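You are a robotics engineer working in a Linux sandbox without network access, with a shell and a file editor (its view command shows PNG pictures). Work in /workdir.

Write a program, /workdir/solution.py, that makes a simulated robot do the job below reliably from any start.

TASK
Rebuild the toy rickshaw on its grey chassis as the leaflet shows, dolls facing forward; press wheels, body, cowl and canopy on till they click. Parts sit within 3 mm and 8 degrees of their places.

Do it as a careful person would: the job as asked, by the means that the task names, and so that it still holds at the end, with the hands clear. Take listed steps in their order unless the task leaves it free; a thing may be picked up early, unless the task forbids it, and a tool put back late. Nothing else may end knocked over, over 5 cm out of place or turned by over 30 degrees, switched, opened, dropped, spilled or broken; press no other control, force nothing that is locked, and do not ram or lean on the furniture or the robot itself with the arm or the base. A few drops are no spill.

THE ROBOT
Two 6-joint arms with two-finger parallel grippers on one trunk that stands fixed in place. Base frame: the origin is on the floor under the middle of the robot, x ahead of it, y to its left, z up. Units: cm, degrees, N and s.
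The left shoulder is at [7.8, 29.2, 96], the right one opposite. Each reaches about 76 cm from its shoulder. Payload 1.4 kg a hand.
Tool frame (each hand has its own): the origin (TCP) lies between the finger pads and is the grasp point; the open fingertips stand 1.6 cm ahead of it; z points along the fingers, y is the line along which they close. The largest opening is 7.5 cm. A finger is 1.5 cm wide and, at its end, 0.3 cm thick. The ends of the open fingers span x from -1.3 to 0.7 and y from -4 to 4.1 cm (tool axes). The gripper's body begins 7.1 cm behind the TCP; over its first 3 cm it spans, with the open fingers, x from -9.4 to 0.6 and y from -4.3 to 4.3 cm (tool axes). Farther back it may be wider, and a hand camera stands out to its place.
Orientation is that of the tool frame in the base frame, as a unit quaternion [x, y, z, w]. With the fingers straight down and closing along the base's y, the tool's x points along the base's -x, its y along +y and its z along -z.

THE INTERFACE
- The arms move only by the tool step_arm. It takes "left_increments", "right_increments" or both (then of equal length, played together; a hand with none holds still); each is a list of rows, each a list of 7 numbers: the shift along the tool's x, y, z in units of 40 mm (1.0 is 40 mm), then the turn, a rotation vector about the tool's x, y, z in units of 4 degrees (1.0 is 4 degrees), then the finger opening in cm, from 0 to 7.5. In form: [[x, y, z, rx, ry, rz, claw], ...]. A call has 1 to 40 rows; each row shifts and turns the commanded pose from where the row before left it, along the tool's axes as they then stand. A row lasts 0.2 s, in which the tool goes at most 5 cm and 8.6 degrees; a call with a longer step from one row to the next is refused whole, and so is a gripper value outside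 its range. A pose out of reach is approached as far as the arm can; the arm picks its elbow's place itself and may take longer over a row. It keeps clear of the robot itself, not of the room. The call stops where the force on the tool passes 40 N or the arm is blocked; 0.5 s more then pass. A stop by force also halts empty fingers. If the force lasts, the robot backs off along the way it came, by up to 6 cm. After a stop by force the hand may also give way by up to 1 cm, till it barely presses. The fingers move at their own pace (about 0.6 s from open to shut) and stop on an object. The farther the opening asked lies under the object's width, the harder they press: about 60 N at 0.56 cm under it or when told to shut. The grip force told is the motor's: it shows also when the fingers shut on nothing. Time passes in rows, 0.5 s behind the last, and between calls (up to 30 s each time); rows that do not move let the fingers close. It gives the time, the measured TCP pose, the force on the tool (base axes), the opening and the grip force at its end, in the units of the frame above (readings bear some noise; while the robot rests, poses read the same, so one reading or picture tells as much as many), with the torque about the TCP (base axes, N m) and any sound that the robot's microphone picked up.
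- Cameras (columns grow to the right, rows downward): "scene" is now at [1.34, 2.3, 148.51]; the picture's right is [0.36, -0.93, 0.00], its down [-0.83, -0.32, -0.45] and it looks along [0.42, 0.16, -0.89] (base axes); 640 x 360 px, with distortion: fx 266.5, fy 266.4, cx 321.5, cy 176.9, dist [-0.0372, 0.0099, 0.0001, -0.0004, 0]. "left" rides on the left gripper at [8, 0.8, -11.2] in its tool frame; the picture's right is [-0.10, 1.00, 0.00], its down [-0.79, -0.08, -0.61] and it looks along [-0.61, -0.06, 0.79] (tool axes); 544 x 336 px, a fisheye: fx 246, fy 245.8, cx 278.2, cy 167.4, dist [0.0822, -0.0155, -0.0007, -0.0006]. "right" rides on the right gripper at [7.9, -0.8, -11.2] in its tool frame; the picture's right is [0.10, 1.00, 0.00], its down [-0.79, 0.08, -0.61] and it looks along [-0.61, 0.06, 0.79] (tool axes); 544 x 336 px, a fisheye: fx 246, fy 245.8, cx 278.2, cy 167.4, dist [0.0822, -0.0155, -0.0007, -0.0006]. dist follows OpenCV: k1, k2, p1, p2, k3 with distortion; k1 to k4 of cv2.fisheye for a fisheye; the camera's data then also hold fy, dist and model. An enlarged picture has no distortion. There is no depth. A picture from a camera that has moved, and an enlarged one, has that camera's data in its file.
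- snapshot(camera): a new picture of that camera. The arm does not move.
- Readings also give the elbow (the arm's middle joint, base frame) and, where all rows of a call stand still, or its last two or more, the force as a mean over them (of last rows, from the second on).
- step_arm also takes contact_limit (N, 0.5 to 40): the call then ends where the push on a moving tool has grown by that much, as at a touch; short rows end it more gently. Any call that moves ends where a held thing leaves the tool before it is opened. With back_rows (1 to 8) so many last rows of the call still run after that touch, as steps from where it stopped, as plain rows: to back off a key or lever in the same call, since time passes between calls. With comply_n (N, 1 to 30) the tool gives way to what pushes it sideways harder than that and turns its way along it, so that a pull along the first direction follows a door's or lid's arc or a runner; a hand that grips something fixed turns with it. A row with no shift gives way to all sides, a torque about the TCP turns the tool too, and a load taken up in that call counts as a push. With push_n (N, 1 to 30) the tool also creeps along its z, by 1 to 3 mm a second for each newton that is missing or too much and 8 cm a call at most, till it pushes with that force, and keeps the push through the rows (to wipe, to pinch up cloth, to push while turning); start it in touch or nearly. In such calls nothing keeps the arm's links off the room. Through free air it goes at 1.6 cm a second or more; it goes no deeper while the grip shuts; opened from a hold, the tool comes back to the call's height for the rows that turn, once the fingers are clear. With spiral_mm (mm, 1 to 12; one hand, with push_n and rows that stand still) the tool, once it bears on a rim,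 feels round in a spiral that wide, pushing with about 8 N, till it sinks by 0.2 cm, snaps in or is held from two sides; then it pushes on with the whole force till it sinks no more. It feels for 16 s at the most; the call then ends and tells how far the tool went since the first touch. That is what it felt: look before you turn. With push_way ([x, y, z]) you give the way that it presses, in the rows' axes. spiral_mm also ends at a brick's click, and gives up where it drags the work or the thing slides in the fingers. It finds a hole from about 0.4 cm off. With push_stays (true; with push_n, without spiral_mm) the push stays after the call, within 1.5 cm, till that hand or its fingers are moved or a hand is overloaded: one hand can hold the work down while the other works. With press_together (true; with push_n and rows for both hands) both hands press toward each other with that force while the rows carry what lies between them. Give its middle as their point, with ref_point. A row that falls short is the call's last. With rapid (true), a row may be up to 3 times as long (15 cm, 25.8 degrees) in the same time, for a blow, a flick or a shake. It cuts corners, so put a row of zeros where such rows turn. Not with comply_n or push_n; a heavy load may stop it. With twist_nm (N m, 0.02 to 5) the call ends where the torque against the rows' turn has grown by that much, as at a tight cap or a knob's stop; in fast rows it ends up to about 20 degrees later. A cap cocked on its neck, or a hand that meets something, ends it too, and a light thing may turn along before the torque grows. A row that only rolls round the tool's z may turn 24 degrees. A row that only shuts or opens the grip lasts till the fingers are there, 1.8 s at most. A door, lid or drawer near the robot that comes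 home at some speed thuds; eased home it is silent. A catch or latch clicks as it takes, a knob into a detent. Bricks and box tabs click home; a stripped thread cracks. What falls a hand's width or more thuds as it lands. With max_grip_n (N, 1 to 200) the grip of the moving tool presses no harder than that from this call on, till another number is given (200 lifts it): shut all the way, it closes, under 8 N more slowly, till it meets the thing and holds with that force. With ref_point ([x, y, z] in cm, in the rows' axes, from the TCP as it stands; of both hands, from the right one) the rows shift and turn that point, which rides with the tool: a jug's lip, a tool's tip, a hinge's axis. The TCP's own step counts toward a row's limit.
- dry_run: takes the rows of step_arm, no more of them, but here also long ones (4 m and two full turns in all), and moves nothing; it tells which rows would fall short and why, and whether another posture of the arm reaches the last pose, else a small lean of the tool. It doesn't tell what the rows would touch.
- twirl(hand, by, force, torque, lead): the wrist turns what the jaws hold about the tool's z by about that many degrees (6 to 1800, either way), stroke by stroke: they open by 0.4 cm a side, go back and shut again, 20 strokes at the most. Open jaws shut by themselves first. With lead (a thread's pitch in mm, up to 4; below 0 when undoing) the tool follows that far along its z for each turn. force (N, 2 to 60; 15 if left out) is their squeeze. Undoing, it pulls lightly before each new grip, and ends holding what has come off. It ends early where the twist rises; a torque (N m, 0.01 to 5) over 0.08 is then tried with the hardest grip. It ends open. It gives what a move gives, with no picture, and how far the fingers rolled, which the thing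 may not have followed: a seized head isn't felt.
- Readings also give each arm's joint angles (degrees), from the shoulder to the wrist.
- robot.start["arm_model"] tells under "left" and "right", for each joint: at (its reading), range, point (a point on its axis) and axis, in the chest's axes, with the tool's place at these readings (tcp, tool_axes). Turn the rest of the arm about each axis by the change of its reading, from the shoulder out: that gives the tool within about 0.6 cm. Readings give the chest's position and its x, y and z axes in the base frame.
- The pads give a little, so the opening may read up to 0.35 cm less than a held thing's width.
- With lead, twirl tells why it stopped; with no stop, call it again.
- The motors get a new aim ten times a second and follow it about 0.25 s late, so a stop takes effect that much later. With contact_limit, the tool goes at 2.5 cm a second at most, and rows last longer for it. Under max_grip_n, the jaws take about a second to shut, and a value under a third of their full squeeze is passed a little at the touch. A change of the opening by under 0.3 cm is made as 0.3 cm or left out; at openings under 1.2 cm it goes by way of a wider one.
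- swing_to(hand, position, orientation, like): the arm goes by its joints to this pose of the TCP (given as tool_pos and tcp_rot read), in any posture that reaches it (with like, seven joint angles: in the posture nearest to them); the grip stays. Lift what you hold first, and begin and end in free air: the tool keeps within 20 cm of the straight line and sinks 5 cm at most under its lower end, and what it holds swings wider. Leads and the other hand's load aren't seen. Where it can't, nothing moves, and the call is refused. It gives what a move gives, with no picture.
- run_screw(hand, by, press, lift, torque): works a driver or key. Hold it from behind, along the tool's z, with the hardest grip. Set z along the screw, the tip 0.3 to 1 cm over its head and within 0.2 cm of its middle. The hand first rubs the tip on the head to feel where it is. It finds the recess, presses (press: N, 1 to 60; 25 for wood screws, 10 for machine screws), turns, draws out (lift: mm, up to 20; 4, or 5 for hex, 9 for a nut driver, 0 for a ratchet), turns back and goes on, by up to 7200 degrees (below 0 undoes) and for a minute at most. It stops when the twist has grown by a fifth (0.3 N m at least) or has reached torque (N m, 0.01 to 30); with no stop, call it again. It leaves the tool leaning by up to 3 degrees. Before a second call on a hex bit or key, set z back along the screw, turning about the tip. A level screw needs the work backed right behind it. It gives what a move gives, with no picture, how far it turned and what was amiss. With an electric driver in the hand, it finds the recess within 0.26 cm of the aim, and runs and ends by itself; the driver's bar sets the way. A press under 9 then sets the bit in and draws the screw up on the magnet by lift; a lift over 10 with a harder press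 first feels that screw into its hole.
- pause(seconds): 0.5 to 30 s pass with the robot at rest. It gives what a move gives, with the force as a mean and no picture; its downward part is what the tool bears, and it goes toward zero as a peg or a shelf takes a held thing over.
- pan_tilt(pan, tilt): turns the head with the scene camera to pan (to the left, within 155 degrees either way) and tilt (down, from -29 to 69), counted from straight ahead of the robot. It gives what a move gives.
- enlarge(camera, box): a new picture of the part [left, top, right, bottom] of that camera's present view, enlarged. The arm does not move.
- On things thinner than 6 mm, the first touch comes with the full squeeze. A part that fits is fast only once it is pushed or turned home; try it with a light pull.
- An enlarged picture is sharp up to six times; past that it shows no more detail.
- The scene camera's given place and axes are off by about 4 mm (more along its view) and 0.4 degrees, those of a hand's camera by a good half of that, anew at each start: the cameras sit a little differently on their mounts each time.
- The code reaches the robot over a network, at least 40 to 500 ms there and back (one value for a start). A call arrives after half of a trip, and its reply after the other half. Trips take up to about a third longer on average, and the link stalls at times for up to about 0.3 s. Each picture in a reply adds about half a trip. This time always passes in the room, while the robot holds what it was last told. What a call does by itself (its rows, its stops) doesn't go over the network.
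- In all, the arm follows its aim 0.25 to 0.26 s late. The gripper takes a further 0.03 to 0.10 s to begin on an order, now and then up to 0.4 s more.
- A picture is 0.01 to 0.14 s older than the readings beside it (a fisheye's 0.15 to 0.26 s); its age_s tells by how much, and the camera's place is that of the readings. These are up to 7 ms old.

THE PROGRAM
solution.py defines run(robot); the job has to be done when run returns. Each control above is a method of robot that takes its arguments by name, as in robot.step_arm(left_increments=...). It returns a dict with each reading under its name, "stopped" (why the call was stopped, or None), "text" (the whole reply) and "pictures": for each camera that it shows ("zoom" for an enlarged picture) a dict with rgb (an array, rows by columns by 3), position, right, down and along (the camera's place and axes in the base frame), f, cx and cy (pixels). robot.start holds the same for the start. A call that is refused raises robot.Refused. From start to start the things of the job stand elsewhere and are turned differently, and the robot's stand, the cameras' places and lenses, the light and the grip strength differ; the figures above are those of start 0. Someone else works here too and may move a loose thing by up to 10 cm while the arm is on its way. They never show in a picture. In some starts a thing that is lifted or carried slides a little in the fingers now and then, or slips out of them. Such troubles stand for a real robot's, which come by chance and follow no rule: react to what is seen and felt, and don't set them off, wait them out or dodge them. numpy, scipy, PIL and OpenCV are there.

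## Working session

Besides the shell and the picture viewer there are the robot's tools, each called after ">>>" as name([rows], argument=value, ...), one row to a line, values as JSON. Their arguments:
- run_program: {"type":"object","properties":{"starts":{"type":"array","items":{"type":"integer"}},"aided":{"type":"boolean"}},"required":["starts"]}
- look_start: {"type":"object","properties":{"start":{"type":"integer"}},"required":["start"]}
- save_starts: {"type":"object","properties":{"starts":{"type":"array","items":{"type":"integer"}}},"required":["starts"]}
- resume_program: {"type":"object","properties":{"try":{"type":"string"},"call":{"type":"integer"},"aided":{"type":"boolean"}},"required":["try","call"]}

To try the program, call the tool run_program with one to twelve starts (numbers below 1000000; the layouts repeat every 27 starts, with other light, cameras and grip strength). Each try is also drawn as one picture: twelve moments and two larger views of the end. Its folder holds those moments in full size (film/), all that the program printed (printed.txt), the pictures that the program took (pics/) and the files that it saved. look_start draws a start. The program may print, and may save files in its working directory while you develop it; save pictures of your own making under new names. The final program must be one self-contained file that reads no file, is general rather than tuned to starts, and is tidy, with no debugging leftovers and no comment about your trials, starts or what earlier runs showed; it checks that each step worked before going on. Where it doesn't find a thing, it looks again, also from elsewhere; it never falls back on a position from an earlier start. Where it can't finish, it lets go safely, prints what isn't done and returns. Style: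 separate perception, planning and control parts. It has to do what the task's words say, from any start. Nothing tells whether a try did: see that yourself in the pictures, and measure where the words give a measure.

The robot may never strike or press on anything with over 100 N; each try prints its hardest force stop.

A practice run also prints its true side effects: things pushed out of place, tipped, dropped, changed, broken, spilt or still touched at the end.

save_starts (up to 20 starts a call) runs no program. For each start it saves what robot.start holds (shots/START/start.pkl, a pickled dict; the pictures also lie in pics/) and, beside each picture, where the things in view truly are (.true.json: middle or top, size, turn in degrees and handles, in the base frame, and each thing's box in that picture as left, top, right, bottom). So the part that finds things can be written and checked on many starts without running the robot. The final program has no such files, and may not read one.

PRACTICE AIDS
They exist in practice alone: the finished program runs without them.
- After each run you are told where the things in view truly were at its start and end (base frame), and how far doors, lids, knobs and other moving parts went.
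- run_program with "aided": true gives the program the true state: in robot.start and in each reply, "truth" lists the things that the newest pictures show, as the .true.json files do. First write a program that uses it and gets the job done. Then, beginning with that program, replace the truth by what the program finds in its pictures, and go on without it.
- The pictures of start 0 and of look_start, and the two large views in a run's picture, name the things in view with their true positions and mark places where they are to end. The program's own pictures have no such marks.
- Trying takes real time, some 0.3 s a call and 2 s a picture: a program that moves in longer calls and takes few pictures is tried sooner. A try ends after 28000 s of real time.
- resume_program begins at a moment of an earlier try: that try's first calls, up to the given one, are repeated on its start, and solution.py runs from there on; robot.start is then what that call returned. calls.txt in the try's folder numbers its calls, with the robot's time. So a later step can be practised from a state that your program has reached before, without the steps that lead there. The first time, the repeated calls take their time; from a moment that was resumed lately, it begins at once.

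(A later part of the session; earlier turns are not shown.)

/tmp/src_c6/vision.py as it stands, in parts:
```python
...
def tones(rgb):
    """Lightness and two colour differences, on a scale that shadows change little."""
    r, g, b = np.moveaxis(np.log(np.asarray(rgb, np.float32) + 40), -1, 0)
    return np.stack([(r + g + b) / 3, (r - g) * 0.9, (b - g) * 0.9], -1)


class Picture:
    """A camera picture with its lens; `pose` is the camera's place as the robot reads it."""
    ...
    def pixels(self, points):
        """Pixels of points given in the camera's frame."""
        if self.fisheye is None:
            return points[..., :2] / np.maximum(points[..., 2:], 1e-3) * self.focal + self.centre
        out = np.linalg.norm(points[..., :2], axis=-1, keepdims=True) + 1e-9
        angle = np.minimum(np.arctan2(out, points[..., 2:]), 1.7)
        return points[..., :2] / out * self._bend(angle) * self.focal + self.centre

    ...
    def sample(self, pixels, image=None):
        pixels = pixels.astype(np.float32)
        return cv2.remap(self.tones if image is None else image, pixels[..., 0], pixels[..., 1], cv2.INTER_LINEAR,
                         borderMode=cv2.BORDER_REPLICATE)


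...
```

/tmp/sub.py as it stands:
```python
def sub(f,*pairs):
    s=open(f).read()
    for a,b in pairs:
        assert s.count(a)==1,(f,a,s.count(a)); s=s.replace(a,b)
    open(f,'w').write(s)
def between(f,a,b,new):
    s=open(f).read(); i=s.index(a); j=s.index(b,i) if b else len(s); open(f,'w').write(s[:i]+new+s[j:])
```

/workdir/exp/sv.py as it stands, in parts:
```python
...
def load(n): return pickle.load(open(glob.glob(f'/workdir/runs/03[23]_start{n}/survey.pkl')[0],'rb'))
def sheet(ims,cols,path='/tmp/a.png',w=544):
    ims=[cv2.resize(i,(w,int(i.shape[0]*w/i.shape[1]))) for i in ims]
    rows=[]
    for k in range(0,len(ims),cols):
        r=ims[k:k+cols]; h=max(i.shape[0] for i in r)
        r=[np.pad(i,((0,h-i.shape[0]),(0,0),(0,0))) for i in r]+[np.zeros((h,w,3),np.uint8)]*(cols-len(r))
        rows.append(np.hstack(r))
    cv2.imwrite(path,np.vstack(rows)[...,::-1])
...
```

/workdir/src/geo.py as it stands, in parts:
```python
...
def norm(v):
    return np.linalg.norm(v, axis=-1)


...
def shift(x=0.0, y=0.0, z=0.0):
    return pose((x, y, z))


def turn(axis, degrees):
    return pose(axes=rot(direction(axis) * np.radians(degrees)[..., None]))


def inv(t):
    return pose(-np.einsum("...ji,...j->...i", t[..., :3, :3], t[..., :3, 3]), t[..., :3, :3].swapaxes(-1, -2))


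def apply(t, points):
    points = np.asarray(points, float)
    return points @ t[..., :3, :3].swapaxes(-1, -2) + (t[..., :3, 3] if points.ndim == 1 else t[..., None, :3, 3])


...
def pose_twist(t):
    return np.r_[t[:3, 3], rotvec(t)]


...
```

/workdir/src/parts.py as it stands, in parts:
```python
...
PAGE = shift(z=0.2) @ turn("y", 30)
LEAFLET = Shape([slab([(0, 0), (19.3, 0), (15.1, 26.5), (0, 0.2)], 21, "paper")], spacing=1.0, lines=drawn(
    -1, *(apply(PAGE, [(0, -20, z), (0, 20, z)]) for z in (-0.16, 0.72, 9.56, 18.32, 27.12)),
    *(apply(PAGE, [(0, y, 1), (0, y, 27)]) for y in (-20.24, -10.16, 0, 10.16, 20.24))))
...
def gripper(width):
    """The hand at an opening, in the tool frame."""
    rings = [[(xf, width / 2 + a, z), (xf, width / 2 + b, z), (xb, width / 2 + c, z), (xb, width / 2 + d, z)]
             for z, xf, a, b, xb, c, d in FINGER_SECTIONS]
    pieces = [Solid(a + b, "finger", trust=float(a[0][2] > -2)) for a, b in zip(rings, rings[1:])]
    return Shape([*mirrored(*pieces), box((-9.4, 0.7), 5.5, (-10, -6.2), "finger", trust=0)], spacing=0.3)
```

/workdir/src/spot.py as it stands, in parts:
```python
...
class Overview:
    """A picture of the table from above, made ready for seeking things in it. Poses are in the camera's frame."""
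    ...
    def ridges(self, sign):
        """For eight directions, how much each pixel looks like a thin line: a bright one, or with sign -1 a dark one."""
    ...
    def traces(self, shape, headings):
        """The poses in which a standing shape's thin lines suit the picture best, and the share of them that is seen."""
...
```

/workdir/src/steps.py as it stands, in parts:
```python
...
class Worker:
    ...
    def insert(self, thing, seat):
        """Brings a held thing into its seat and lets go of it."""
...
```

```bash
cd /workdir; cat exp/sv.py; echo ------; cat exp/det.py; echo ------; cat /tmp/t.py; echo -----; cat exp/fake.py; cat exp/fk.sh exp/lg.sh; cat solution.py
```

```text
"""dev: survey data"""
import sys,pickle,glob
sys.path.insert(0,'/workdir/src'); sys.path.insert(0,'/workdir/exp')
import numpy as np, cv2
np.set_printoptions(precision=2,suppress=True,linewidth=200)
def load(n): return pickle.load(open(glob.glob(f'/workdir/runs/03[23]_start{n}/survey.pkl')[0],'rb'))
def sheet(ims,cols,path='/tmp/a.png',w=544):
    ims=[cv2.resize(i,(w,int(i.shape[0]*w/i.shape[1]))) for i in ims]
    rows=[]
    for k in range(0,len(ims),cols):
        r=ims[k:k+cols]; h=max(i.shape[0] for i in r)
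        r=[np.pad(i,((0,h-i.shape[0]),(0,0),(0,0))) for i in r]+[np.zeros((h,w,3),np.uint8)]*(cols-len(r))
        rows.append(np.hstack(r))
    cv2.imwrite(path,np.vstack(rows)[...,::-1])
if __name__=='__main__':
    v=load(int(sys.argv[1]))
    for d in v[::2]: print(d['side'],d['ok'],d['camera'][:3,3],d['camera'][:3,2],d['data']['rgb'].shape)
    sheet([d['data']['rgb'] for d in v[::2]]+[v[0]['data']['rgb']*0]+[d['data']['rgb'] for d in v[1::2]],3)
------
"""dev: template stage of the detector against truth"""
from sv import *
from spot import *
from job import PARTS
from parts import *
from fake import NAMES,true_pose
import time
SH={**PARTS,'wheel':WHEEL}
cv2.setNumThreads(1)
if __name__=='__main__':
  rows={}
  for n in range(17):
    v=load(n)
    for k,names in ((1,'canopy cowl seat suitcase driver handlebar'),(3,'body bench wheel passenger'),(7,'chassis')):
        d=v[k]; pic=Picture(d['data']); V=inv(d['camera']); tl=d['tools'][d['side']=='right']
        ov=Overview(pic,V@shift(z=74),[(gripper(round(tl[0],2)),V@tl[1])])
        for name in names.split():
            sh=SH[name]; T=[t for t in d['truth'] if NAMES.get(t['name'])==name]; true=[0]; false=[0]
            for ray in ov.spots(sh,lambda p:(p[:,0]>20)&(p[:,0]<80),8):
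                m,t=ov.guesses(sh,ray)[0]; t=d['camera']@t; e=min([norm(apply(t,sh.middle)-x['centre']) for x in T],default=99)
                (true if e<4.5 else false).append(m)
            rows.setdefault(name,[]).append(f'{100*max(true):2.0f}/{100*max(false):2.0f}' if T else f'--/{100*max(false):2.0f}')
  for k,r in rows.items(): print(f'{k:10}',*r)
------
import sys; sys.path.insert(0,'/workdir/exp')
from det import *
good=pickle.load(open('/tmp/good.pkl','rb'))
def calibrated(n,k,d):
    F=good[n,k]; V=inv(d['camera'])
    if len(F)<2: return None
    from scipy.optimize import least_squares
    def f(x):
        W=V@shift(50,0,74)@twist_pose(x)@shift(-50,0,-74)
        return np.concatenate([np.r_[(apply(W@t,SH[a].middle)-apply(p,SH[a].middle))/[.1,.1,.25],np.cross((W@t)[:3,2],p[:3,2])/.03] for a,p,t,_ in F]+[x/[3,3,2,.06,.06,.06]])
    return V@shift(50,0,74)@twist_pose(least_squares(f,np.zeros(6),loss='soft_l1').x)@shift(-50,0,-74)
for n in map(int,sys.argv[1:]):
    v=load(n); TT=[t for d in v for t in d['truth']]
    for k in (1,3,7):
        V=calibrated(n,k,v[k])
        if V is None: continue
        out=[]
        for d in (v[k-1],v[k]):
            pic=Picture(d['data']); tl=d['tools'][d['side']=='right']; t0=time.time()
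            ov=Overview(pic,V@shift(z=74),[(gripper(round(tl[0],2)),inv(d['camera'])@tl[1])])
            for sh,name,hs in ((TRAY,'tray',np.arange(0,180,5)),(LEAFLET,'leaflet',np.arange(-40,41,4))):
                s=name[0]+':'
                for m,t in ov.traces(sh,hs)[:3 if sh is TRAY else 2]:
                    C=[shift(*x['centre'][:2],74)@(turn('z',x['yaw']) if sh is TRAY else turn('z',x['yaw']+90)@shift(-9.65)) for x in TT if name in x['name']]
                    t=inv(V)@t; c=min(C,key=lambda c:norm((c-t)[:3,3])) if C else t@shift(99); e=pose_twist(inv(c)@sh.nearest_alike(t,c))
                    s+=f' {m:.2f}'+(f'[{e[0]:.1f} {e[1]:.1f} {e[2]:.1f} {np.degrees(e[4]):.0f} {np.degrees(e[5]):.0f}]' if norm(e[:3])<2.5 else '')
                out.append(s)
            if d is v[k-1]:
                b=ov.brink(np.array([t['centre'] for t in d['truth']])-[1,0,0]); out.append('b: '+('-' if b is None else f'{apply(b,(0,-b[1,3]+10,0))[0]:.1f} {heading(b[:3,0]):.1f}')+f' {time.time()-t0:.0f}s |')
        print(n,k,*out)
-----
"""kinematic stand-in for the robot: rows are followed exactly, no pictures"""
import sys,pickle,json,time
sys.path.insert(0,'/workdir/src'); sys.path.insert(0,'/workdir/exp')
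from job import *
from scipy.spatial import Delaunay
np.set_printoptions(precision=2,suppress=True,linewidth=200)
NAMES={'rickshaw chassis':'chassis','rear bench':'bench','passenger doll':'passenger','driver seat':'seat','driver doll':'driver','handlebar':'handlebar','toy suitcase':'suitcase',
 'rickshaw wheel':'wheel','rear body':'body','front cowl':'cowl','rickshaw canopy':'canopy','white parts tray':'white','cream parts tray':'cream'}
def true_pose(t,shape):
    T=shift(*t['centre'])@turn('z',t['yaw'])
    if t['tilt']>60: T=T@turn('y',90)
    return T@shift(*-shape.middle)
def layout(s):
    T={}
    for c in ('left','right','scene'):
        for t in json.load(open(f'/workdir/shots/{s}/pics/000_{c}.true.json'))['things']: T[(t['name'],tuple(t['centre']))]=t
    T=list(T.values()); names=[t['name'] for t in T]; Z=list(layout(0)) if s else T
    def rel(a,b):
        A,B=[[t for t in Z if t['name']==n][0] for n in (a,b)]; mine=[t for t in T if t['name']==b][0]
        c=apply(shift(*mine['centre'])@turn('z',mine['yaw']-B['yaw']),np.array(A['centre'])-B['centre']); T.append(dict(A,centre=c,yaw=A['yaw']+mine['yaw']-B['yaw']))
    if 'cream parts tray' not in names: rel('cream parts tray','rear body')
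    if 'white parts tray' not in names: rel('white parts tray','front cowl')
    if names.count('rickshaw wheel')<4:
        T=[t for t in T if t['name']!='rickshaw wheel']; B=[t for t in Z if t['name']=='rear body'][0]; mine=[t for t in T if t['name']=='rear body'][0]
        for A in Z:
            if A['name']=='rickshaw wheel': T.append(dict(A,centre=apply(shift(*mine['centre'])@turn('z',mine['yaw']-B['yaw']),np.array(A['centre'])-B['centre'])))
    if 'handlebar' not in names: rel('handlebar','front cowl')
    return T
def inform(job,truth,cm=(.15,.15,.05),deg=(.3,.3,2),strip=12):
    rig=job.rig; wheels=list(job.wheels); trays=[]; rig.fences=[]
    for t in truth:
        n=NAMES.get(t['name'])
        if n is None: continue
        th=wheels.pop() if n=='wheel' else job.parts[n] if n in job.parts else Thing(rig,n,TRAY)
        if th.shape is TRAY: trays.append(th)
        th.place(rig.table,inv(rig.table.pose)@true_pose(t,th.shape),spread(cm,deg)); th.found=True
        if n=='white': white=th
    back=max(23.8,*[apply(inv(white.pose),p.middle)[1]+9.65+2 for p in job.parts.values() if p.found and abs(apply(inv(white.pose),p.middle)[0])<18])
    L=Thing(rig,'leaflet',LEAFLET); L.place(rig.table,shift(z=-white.local[2,3])@white.local@shift(0,back,0)@turn('z',90),spread(0,0)); L.found=True
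    for t in truth:
        if 'leaflet' in t['name']: L.place(rig.table,shift(*t['centre'][:2],0)@turn('z',t['yaw']+90),spread(0,0))
    rig.belief.tell(None,rig.table,shift(0,0,74),.02,1)
    g=GROUND
    c=np.vstack([apply(t.pose,[(a*20,b,0) for a in(-1,1) for b in(-11-strip,15)])[:,:2] for t in trays]); E=ConvexHull(c).equations
    rig.ground=np.minimum(-(g@E[:,:2].T+E[:,2]).max(-1),g[...,0]-16)
class Fake:
    def __init__(s,n):
        s.start=pickle.load(open(f'/workdir/shots/{n}/start.pkl','rb')); s.r=dict(s.start); s.Refused=KeyError; s.ch={k:Chain(s.start,k) for k in('left','right')}; s.clock=0; s.n=0; s.pics=0
        s.T={k:s.ch[k].pose(np.array(s.r[k+'_joint angles'])[JOINTS]) for k in s.ch}; s.want=0; s.push=0
    def pause(s,**a): return s.r
    def step_arm(s,**a):
        s.n+=1; s.r['heard']=None
        for k in s.ch:
            rows=a.get(k+'_increments')
            if rows:
                for r in rows:
                    assert norm(np.array(r[:3]))*4<5 and norm(np.array(r[3:6]))*4<8.6 and 0<=r[6]<=7.5
                    s.T[k]=s.T[k]@pose(np.array(r[:3])*4,rot(np.radians(r[3:6])*4))
                    l=s.ch[k].leeway(s.ch[k].inverse(s.T[k]))
                    if l<-1: print('  !! leeway',k,round(l,1),s.ch[k].inverse(s.T[k]))
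                h=[h for h in s.rig.hands if h.side==k][0]
                s.r[k+'_width']=r[6] if r[6]>0 else s.r[k+'_width'] if h.load else s.want-.09
                dt=.2*len(rows)+.6
            q=np.zeros(7); q[JOINTS]=s.ch[k].inverse(s.T[k])
            s.r.update({k+'_tool_pos':s.T[k][:3,3],k+'_tcp_rot':Rotation.from_matrix(s.T[k][:3,:3]).as_quat(),k+'_joint angles':q,k+'_contact_force':[0,0,0]})
        s.clock+=dt; s.r['stopped']=None; s.r['text']=''; return s.r
def fake_job(n,verbose=True,truth=None):
    robot=Fake(n); job=Job(robot); robot.rig=job.rig; inform(job,truth or layout(n)); W=job.worker; job.log=[]
    def measure(hand,things,*a,**k): robot.pics+=1; return [True]*len(things)
    job.eyes.measure=measure
    ci=W.close_in
    def close_in(thing,step): robot.want=step.width; ci(thing,step)
    W.close_in=close_in
    def push_home(thing,seat,*a):
        h=thing.holder; h.move(seat.pose@inv(thing.local)); return True
    W.push_home=push_home
    for k in('take','put','hand_over'):
        def f(thing,step,k=k,g=getattr(W,k)):
            job.log.append(f'{k[0]}{step.hand.side[0].upper()}:{thing.name}')
            if verbose: print('  ',k,thing.name,step.hand.side,'w',step.width,'at',apply(step.grasp,(0,0,1)),'z',step.grasp[:3,2],'x',step.grasp[:3,0],'' if step.place is None else step.place[:3,3])
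            return g(thing,step)
        setattr(W,k,f)
    return robot,job
def why(job,th):
    rig=job.rig; G=grasps_of(th.shape); G=G._replace(pose=th.free_spin()@G.pose)
    for h in rig.hands:
        c=visit_costs(h,th.shape,G,th.pose[None])[0]; ok=np.flatnonzero(np.isfinite(c)); print(' ',h.side,'reachable',len(ok),'of',len(c))
        if not len(ok): continue
        tools=th.pose@G.pose[ok]; sp=arm_spheres(h,tools,h.solve(tools)[0],G.width[ok]+SPARE)
        gaps={o.name:o.shape.gap(o.pose,sp) for o in rig.things if o.found and o is not th}; m=np.min(list(gaps.values()),0)
        for i in np.argsort(-m)[:6]: print('    w',G.width[ok[i]],'z',tools[i,:3,2],'x',tools[i,:3,0],f'c {c[ok[i]]+G.cost[ok[i]]:.1f}',{k:round(float(v[i]),2) for k,v in gaps.items() if v[i]<.7})
if __name__=='__main__':
    for n in map(int,sys.argv[2:]):
        t0=time.time(); robot,job=fake_job(n,sys.argv[1]=='v'); job.choose_site(); err=''
        try:
            for w in WHEELS_AT: job.mount_wheel(w)
            job.station()
            for m in MOUNTS: job.mount(m)
            job.finish()
        except Trouble as e: err='TROUBLE '+str(e)
        print(n,job.rig.site[:2,3],round(heading(job.chassis.pose[:3,0])),f'mem {__import__("resource").getrusage(0).ru_maxrss//1000} cpu {time.time()-t0:.0f} sim {robot.clock:.0f} calls {robot.n} pics {robot.pics}',' '.join(job.log),err,flush=True)
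cd /workdir
(OMP_NUM_THREADS=1 python exp/fake.py q 0 1 2 3 4 5 6 7 8 > /tmp/f1.txt 2>&1 &  OMP_NUM_THREADS=1 python exp/fake.py q 9 10 11 12 13 14 15 16 > /tmp/f2.txt 2>&1; wait); cat /tmp/f1.txt /tmp/f2.txt | sed 's/tL:wheel tL:wheel tL:wheel tL:wheel/4W/; s/chassis/ch/g; s/handlebar/hb/g; s/passenger/pas/g; s/suitcase/su/g; s/canopy/can/g; s/driver/drv/g'
# lg.sh RUN_START [from to]  summary, or the full log between two calls
f=/workdir/runs/${1/_/_start}/log.txt
if [ -z "$2" ]; then echo "== $1"; grep -E "CHECKPOINT|PRINT|STOP|SOUND|MISSED|BLOCKED|SHORT|Error|END|CHEAT|  put |hand_over|pushed.*False" $f | sed -E 's/CHECKPOINT/CP/; s/ clock.*//; s/ +/ /g; s/ at \[.*//; s/ ag .*//; s/Trying to [^:]*://; s/PRINT/!!/' | cut -c1-${W:-70} | awk '{printf "%s%s",($1=="CP"?"\n":" |"),$0}' | cut -c1-${L:-600}; echo
else awk -v a=$2 -v b=$3 '{for(i=1;i<=NF&&i<5;i++) if($i ~ /^[0-9]+$/){n=$i;break}; if(n>=a&&n<=b) print}' $f | sed -E 's/ +/ /g; s/\[ /[/g; s/ \]/]/g' | cut -c1-${W:-170}; fi
import sys; sys.path.insert(0,'/workdir/exp')
from harness import *
def run(robot):
    job=NOW['job']=Job(Counting(robot)); job.merged=[]; rig,W=job.rig,job.worker; L,R=rig.hands; out=[]
    for h in rig.hands: job.eyes.know_fingers(h); h.claw=0
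    steep=lambda s:12*(1+s[:,2])
    for h,p,wish in ((R,(50,-20,74),steep),(L,(48,42,74),steep),(R,(64,-15,82),lambda s:12*(1-s@unit((1,0,-.6)))),(L,(46,12,74),steep),(L,None,None),(R,(44,5,74),steep)):
        if p is None: W.go(h,W.parking(h)); continue
        ok=W.view(h,np.array(p,float),wish,(44,38,50))
        for r in (None,25):
            pic=h.picture(*(() if r is None else (np.array(p,float),r))); d=NOW['robot'].last
            out.append(dict(side=h.side,ok=ok,point=p,data=d['pictures']['zoom' if r else h.side],camera=h.camera.pose,truth=d['truth'],tools=[(x.width,x.tool.pose,x.joints) for x in rig.hands]))
    pickle.dump(out,open('survey.pkl','wb'))
```

```bash
cd /workdir; python exp/sv.py 6
```

```text
right True [ 31.39 -20.08 113.84] [ 0.62 -0.17 -0.77] (336, 544, 3)
left True [ 44.96  39.45 117.83] [-0.06 -0.21 -0.98] (336, 544, 3)
right True [ 28.41 -14.81 108.04] [ 0.94 -0.06 -0.34] (336, 544, 3)
left True [ 42.19  12.17 117.79] [-0.18 -0.12 -0.98] (336, 544, 3)
right True [ 29.73  -7.02 113.77] [ 0.53  0.05 -0.85] (336, 544, 3)
```

View /tmp/a.png

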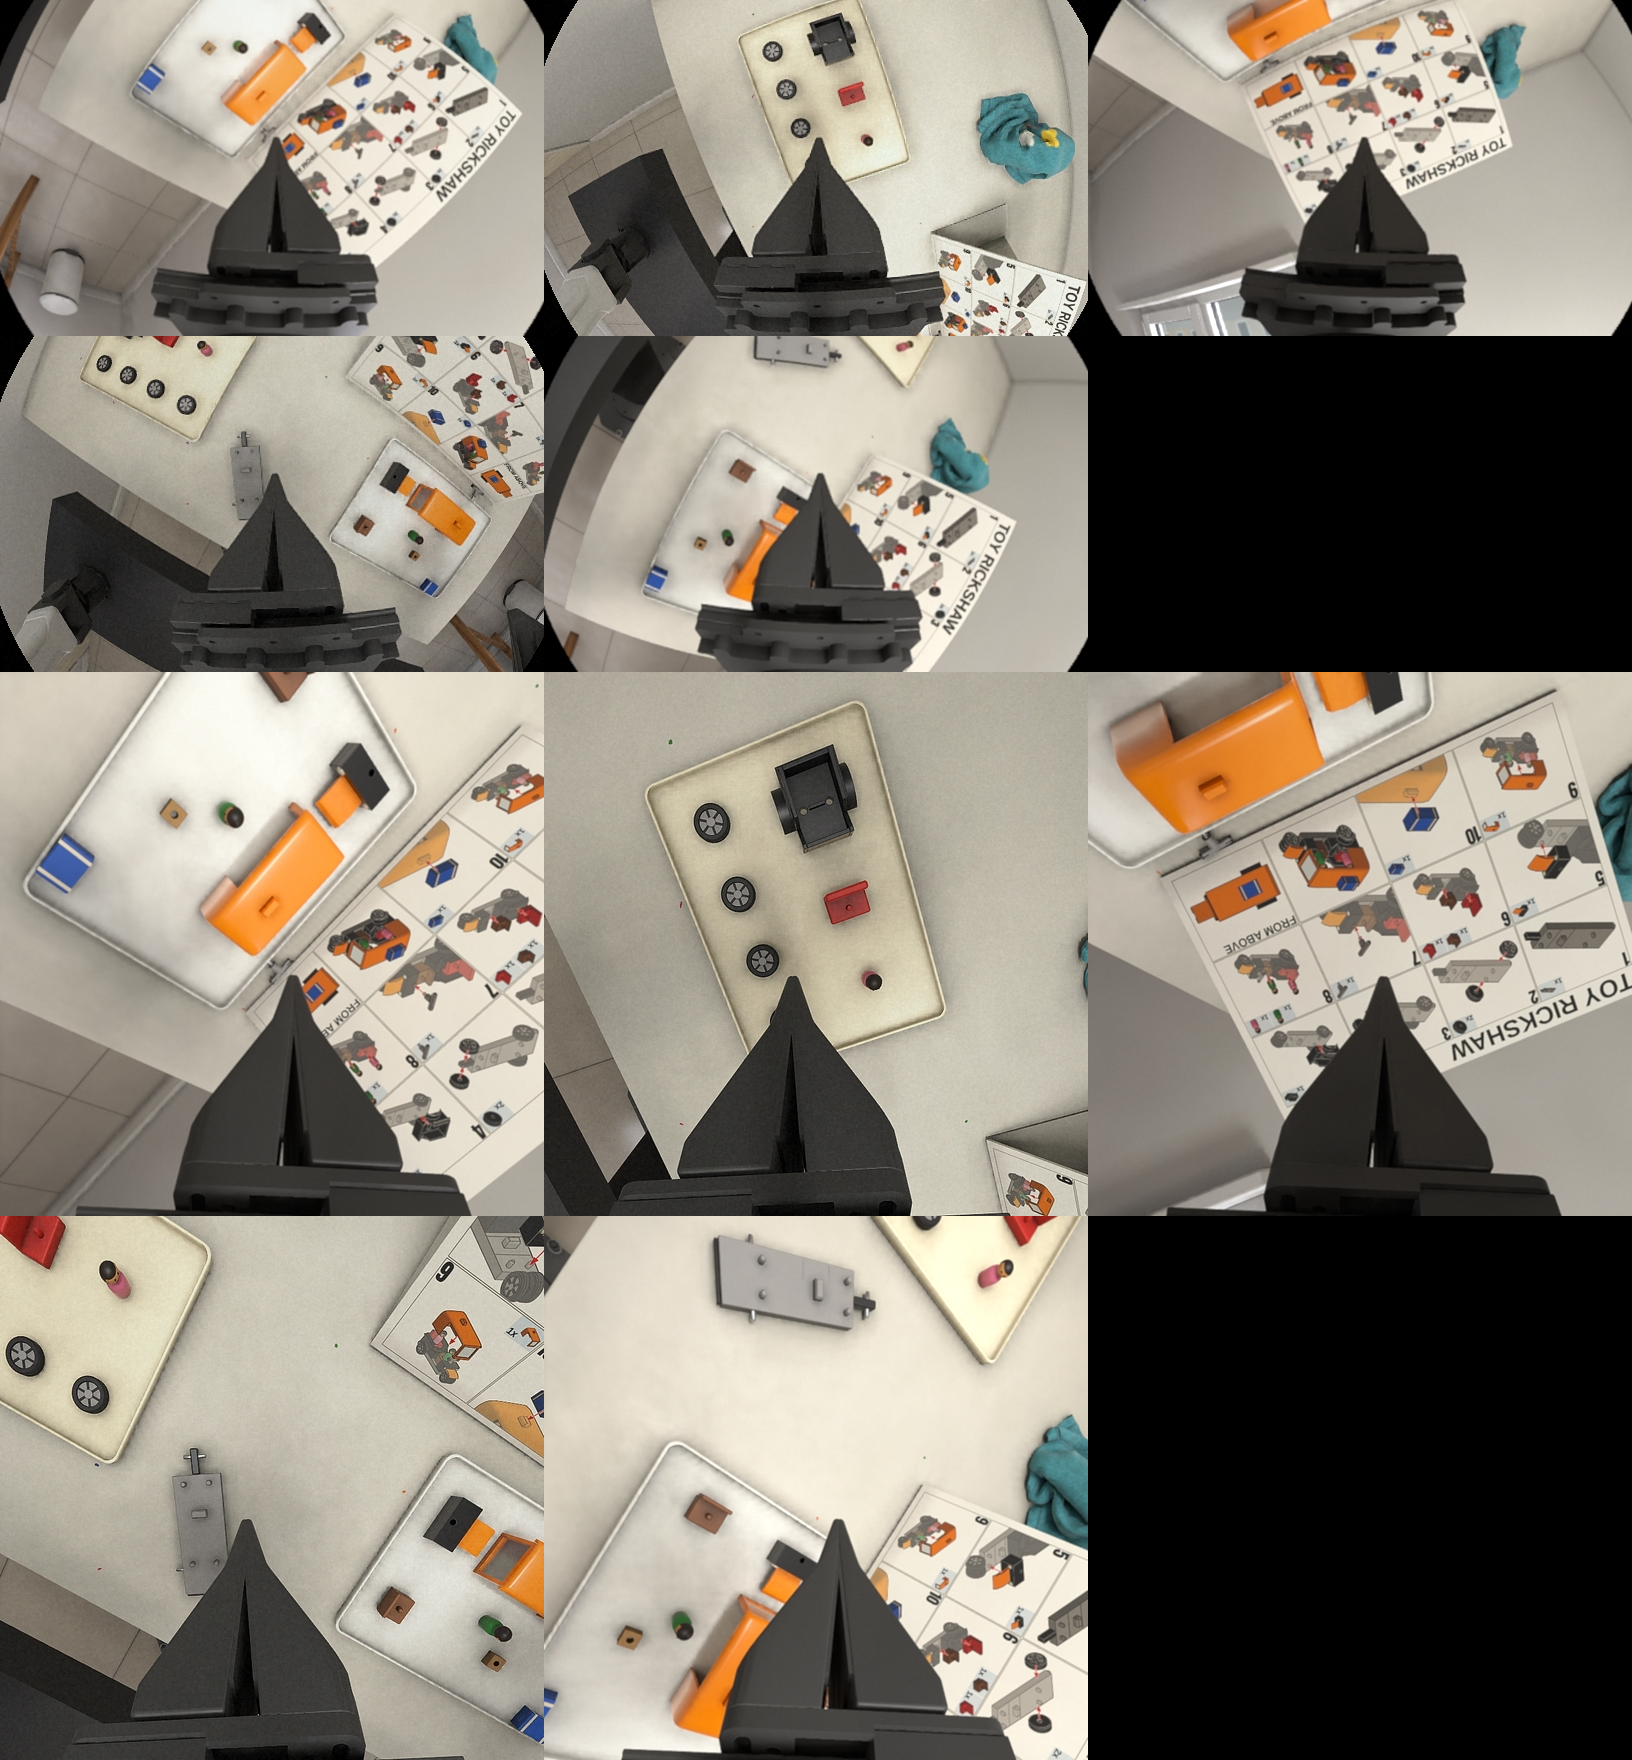

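```bash
cd /workdir; cat > /tmp/e.py <<'E'
exec(open('/tmp/sub.py').read())
between('/workdir/src/spot.py','    def ridges(self, sign):','    def traces(','''    def ridges(self, sign):
        """For eight directions, how much each pixel looks like a thin line on pale ground: bright, or with sign -1 dark."""
        light, width, maps = self.tones[..., 0], max(2.0, (0.3 + 0.08 * sign) * self.scale), []
        offsets = np.stack(np.meshgrid(*[np.arange(-12, 13)] * 2, 0), -1)[:, :, 0]
        for axes in turn("z", np.arange(8) * 22.5)[:, :3, :3]:
            along, across, _ = np.moveaxis(offsets @ axes, -1, 0)
            strips = [np.exp(-0.5 * (along / 3) ** 2 - 0.5 * ((across - side * width) / 0.6) ** 2) for side in (0, -1, 1)]
            middle, *sides = (cv2.filter2D(light, -1, strip / strip.sum()) for strip in strips)
            ridge = np.maximum(np.min(sign * (middle - np.array(sides)), 0) - 0.008, 0)
            maps.append(np.float32(ridge / (ridge + 0.015) * (np.min(sides, 0) > -0.35)))
        return maps

''')
E
python /tmp/e.py; cat > /tmp/r.py <<'E'
import sys; sys.path.insert(0,'/workdir/exp')
from det import *
ims=[]
for n,k in ((6,1),(6,5),(3,5),(12,1),(12,5),(14,7)):
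    d=load(n)[k]; pic=Picture(d['data']); V=inv(d['camera']); tl=d['tools'][d['side']=='right']
    ov=Overview(pic,V@shift(z=74),[(gripper(round(tl[0],2)),V@tl[1])])
    a,b=np.max(ov.ridges(-1),0),np.max(ov.ridges(1),0)
    ims.append(np.uint8(np.dstack([a*255,b*255,pic.rgb[...,2]*.5])))
sheet(ims,3)
E
python /tmp/r.py
```

```text
(no output)
```

View /tmp/a.png

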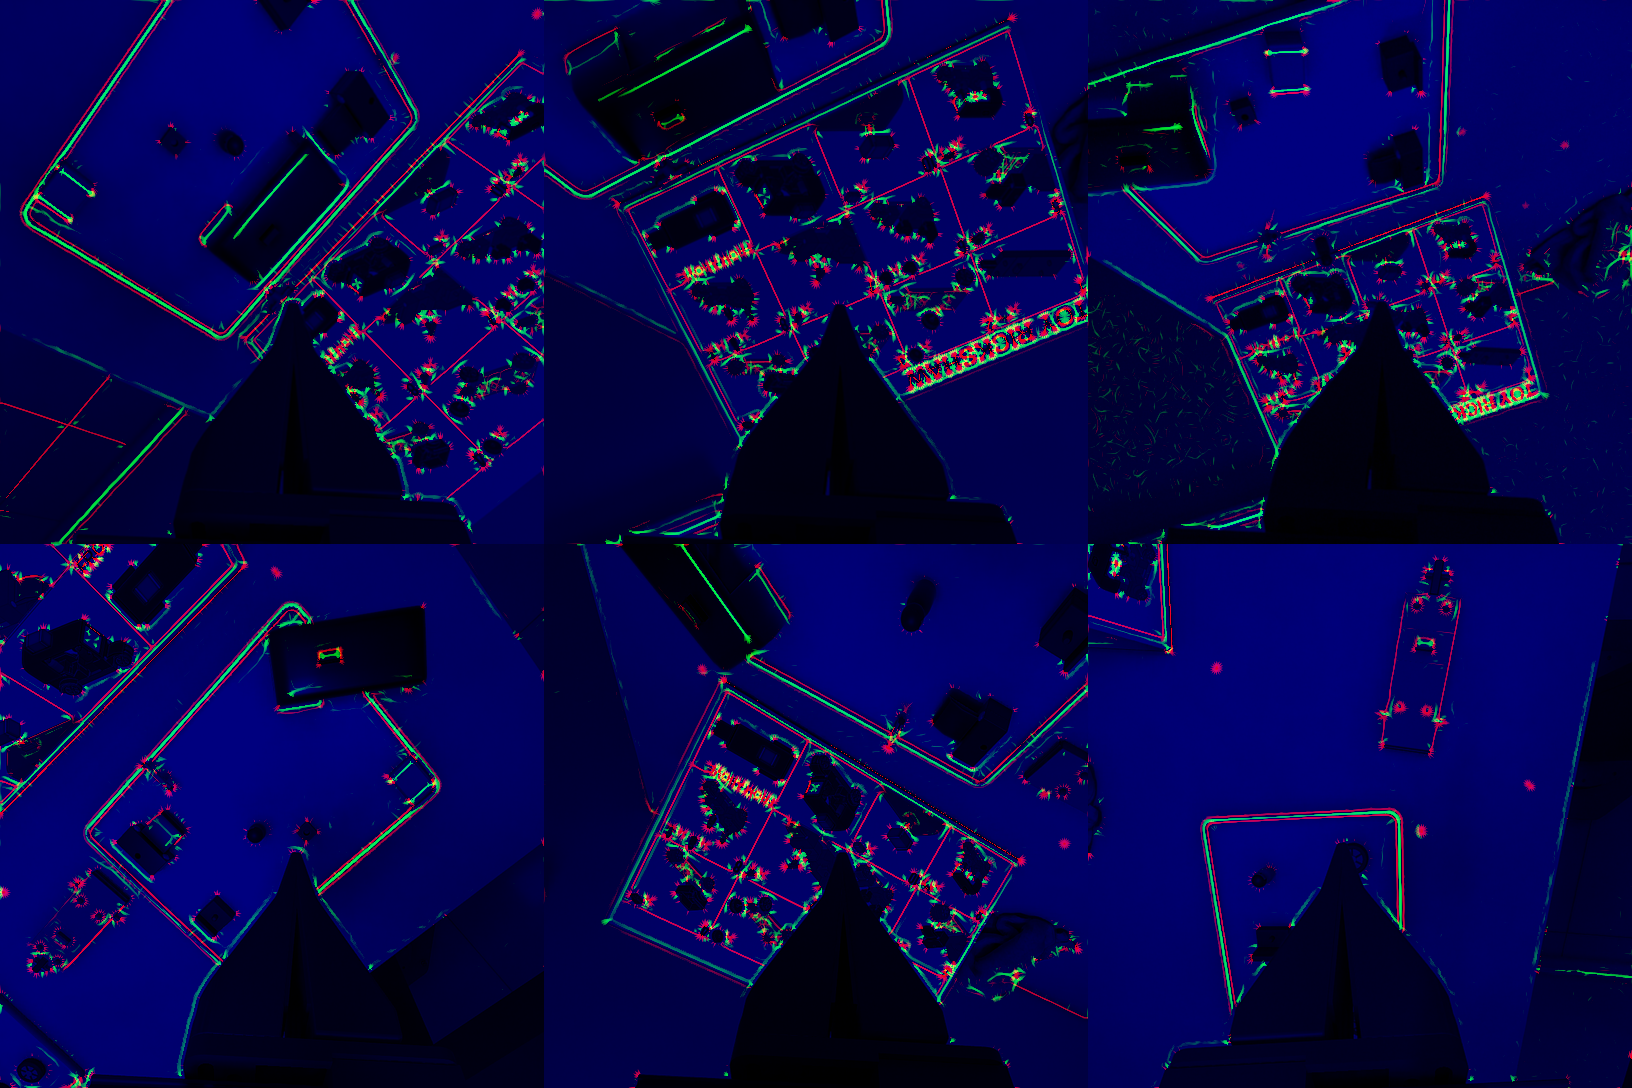

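```bash
cd /workdir; cat > /tmp/e.py <<'E'
exec(open('/tmp/sub.py').read())
sub('/workdir/src/spot.py',('''> -0.35)))
        return maps
''','''> -0.35)))
        return np.maximum(maps - np.roll(maps, 4, 0), 0)
'''))
E
python /tmp/e.py; cat > /tmp/t2.py <<'E'
import sys; sys.path.insert(0,'/workdir/exp')
from det import *
for n in map(int,sys.argv[1:]):
    v=load(n); TT=[t for d in v for t in d['truth']]; out=[]
    for k in (1,5,7,9):
        d=v[k]; V=inv(d['camera'])
        pic=Picture(d['data']); tl=d['tools'][d['side']=='right']; t0=time.time()
        ov=Overview(pic,V@shift(z=74),[(gripper(round(tl[0],2)),inv(d['camera'])@tl[1])])
        s=f'| {k}:'
        for m,t in ov.traces(LEAFLET,np.arange(-24,25,4))[:2]:
            C=[shift(*x['centre'][:2],74)@turn('z',x['yaw']+90)@shift(-9.65) for x in TT if 'leaflet' in x['name']]
            t=inv(V)@t; c=C[0] if C else t@shift(99); e=pose_twist(inv(c)@t)
            s+=f' {m:.2f}'+(f'[{e[0]:.0f} {e[1]:.0f} {e[2]:.0f} {np.degrees(e[5]):.0f}]' if norm(e[:3])<5.5 else '')
        out.append(s)
    print(n,*out,f'{time.time()-t0:.0f}s',flush=True)
E
(python /tmp/t2.py 0 1 2 3 4 5 6 7 8 >/tmp/o1 & python /tmp/t2.py 9 10 11 12 13 14 15 16 > /tmp/o2; wait); cat /tmp/o1 /tmp/o2
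```

```text
0 | 1: 0.13 0.12[1 0 1 1] | 5: 0.08[2 1 1 2] 0.07 | 7: 0.08[0 -1 -0 -2] 0.08 | 9: 0.09 0.08[2 2 1 1] 2s
1 | 1: 0.03 0.03 | 5: 0.03 0.01 | 7: 0.05 0.05 | 9: 0.01 0.01 2s
2 | 1: 0.13[-1 0 -1 2] 0.11 | 5: 0.21[0 -0 -0 1] 0.18 | 7: 0.07[4 -1 1 -1] 0.06 | 9: 0.14[1 1 1 2] 0.11 2s
3 | 1: 0.11 0.07 | 5: 0.17 0.10 | 7: 0.05 0.04 | 9: 0.05 0.03 2s
4 | 1: 0.14 0.14[-1 -1 -1 -5] | 5: 0.11 0.08 | 7: 0.08[0 -1 1 -1] 0.06 | 9: 0.07[-2 -2 -1 -7] 0.02[-5 -1 0 -15] 2s
5 | 1: 0.11[0 1 -0 2] 0.09 | 5: 0.14[-0 0 1 1] 0.13 | 7: 0.04[2 4 -1 -2] 0.04 | 9: 0.09[1 1 1 -0] 0.09 2s
6 | 1: 0.19 0.16[-1 1 -1 4] | 5: 0.09[-1 -1 -1 4] 0.04 | 7: 0.07[2 -1 1 0] 0.06 | 9: 0.10[1 1 -0 4] 0.08 2s
7 | 1: 0.09[-1 0 -1 7] 0.08 | 5: 0.06 0.05 | 7: 0.01 0.00 | 9: 0.04 0.03 2s
8 | 1: 0.06 0.05[-1 1 -1 2] | 5: 0.19[-0 -2 -1 -0] 0.13 | 7: 0.03 0.02[-0 5 0 -4] | 9: 0.06[0 -2 -1 1] 0.05[-1 -2 -0 -4] 2s
9 | 1: 0.17 0.16[1 1 1 1] | 5: 0.23[1 1 1 0] 0.14 | 7: 0.05 0.01 | 9: 0.07[1 2 1 -0] 0.03 2s
10 | 1: 0.16[-0 -0 -1 -2] 0.11[-0 2 -1 -2] | 5: 0.06 0.06[-1 -0 -0 -5] | 7: 0.03 0.03 | 9: 0.07[-2 -1 -1 -4] 0.04[-1 3 -1 -4] 2s
11 | 1: 0.18[-0 0 -1 3] 0.09 | 5: 0.22[0 -1 -1 2] 0.14 | 7: 0.03 0.02 | 9: 0.04 0.01 2s
12 | 1: 0.10[1 2 1 5] 0.08 | 5: 0.24[1 1 1 4] 0.06 | 7: 0.06[1 0 -0 4] 0.05 | 9: 0.07 0.07 2s
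13 | 1: 0.17[0 1 -1 0] 0.16 | 5: 0.24[-0 1 -0 2] 0.16 | 7: 0.03 0.03 | 9: 0.05[-2 1 1 -4] 0.04[2 1 -0 5] 2s
14 | 1: 0.08[3 0 1 -2] 0.06 | 5: 0.06[2 2 1 -6] 0.05 | 7: 0.03 0.02 | 9: 0.03 0.03[2 2 -1 -6] 2s
15 | 1: 0.16[-1 1 -1 1] 0.14 | 5: 0.16 0.12 | 7: 0.02[0 3 -2 -0] 0.02 | 9: 0.12[-0 -1 -1 -1] 0.07 2s
16 | 1: 0.18 0.16[-0 1 0 1] | 5: 0.22[0 0 -0 1] 0.19 | 7: 0.05 0.04[1 2 -1 -1] | 9: 0.06[0 1 -0 2] 0.05 2s
```

```bash
cd /workdir; cat > /tmp/r.py <<'E'
import sys; sys.path.insert(0,'/workdir/exp')
from det import *
ims=[]
for n in (12,13,9,11):
    d=load(n)[5]; pic=Picture(d['data']); V=inv(d['camera']); tl=d['tools'][d['side']=='right']
    ov=Overview(pic,V@shift(z=74),[(gripper(round(tl[0],2)),V@tl[1])])
    m,t=ov.traces(LEAFLET,np.arange(-24,25,4))[0]
    y,z=np.meshgrid(np.arange(22,-22,-.05),np.arange(32,-2,-.05))
    px=pic.pixels(apply(t@PAGE,np.dstack([0*y,y,z])))
    im=pic.sample(px,pic.rgb).copy()
    for a in range(-20,21,5): cv2.putText(im,str(a),(int((22-a)*20)-8,675),0,.5,(255,0,0),1); cv2.line(im,((22-a)*20,0),((22-a)*20,660),(255,0,0),1)
    for a in range(0,31,5): cv2.putText(im,str(a),(0,int((32-a)*20)),0,.5,(255,0,0),1); cv2.line(im,(0,(32-a)*20),(880,(32-a)*20),(255,0,0),1)
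    ims.append(im)
sheet(ims[:2],2,w=800)
E
python /tmp/r.py
```

```text
(no output)
```

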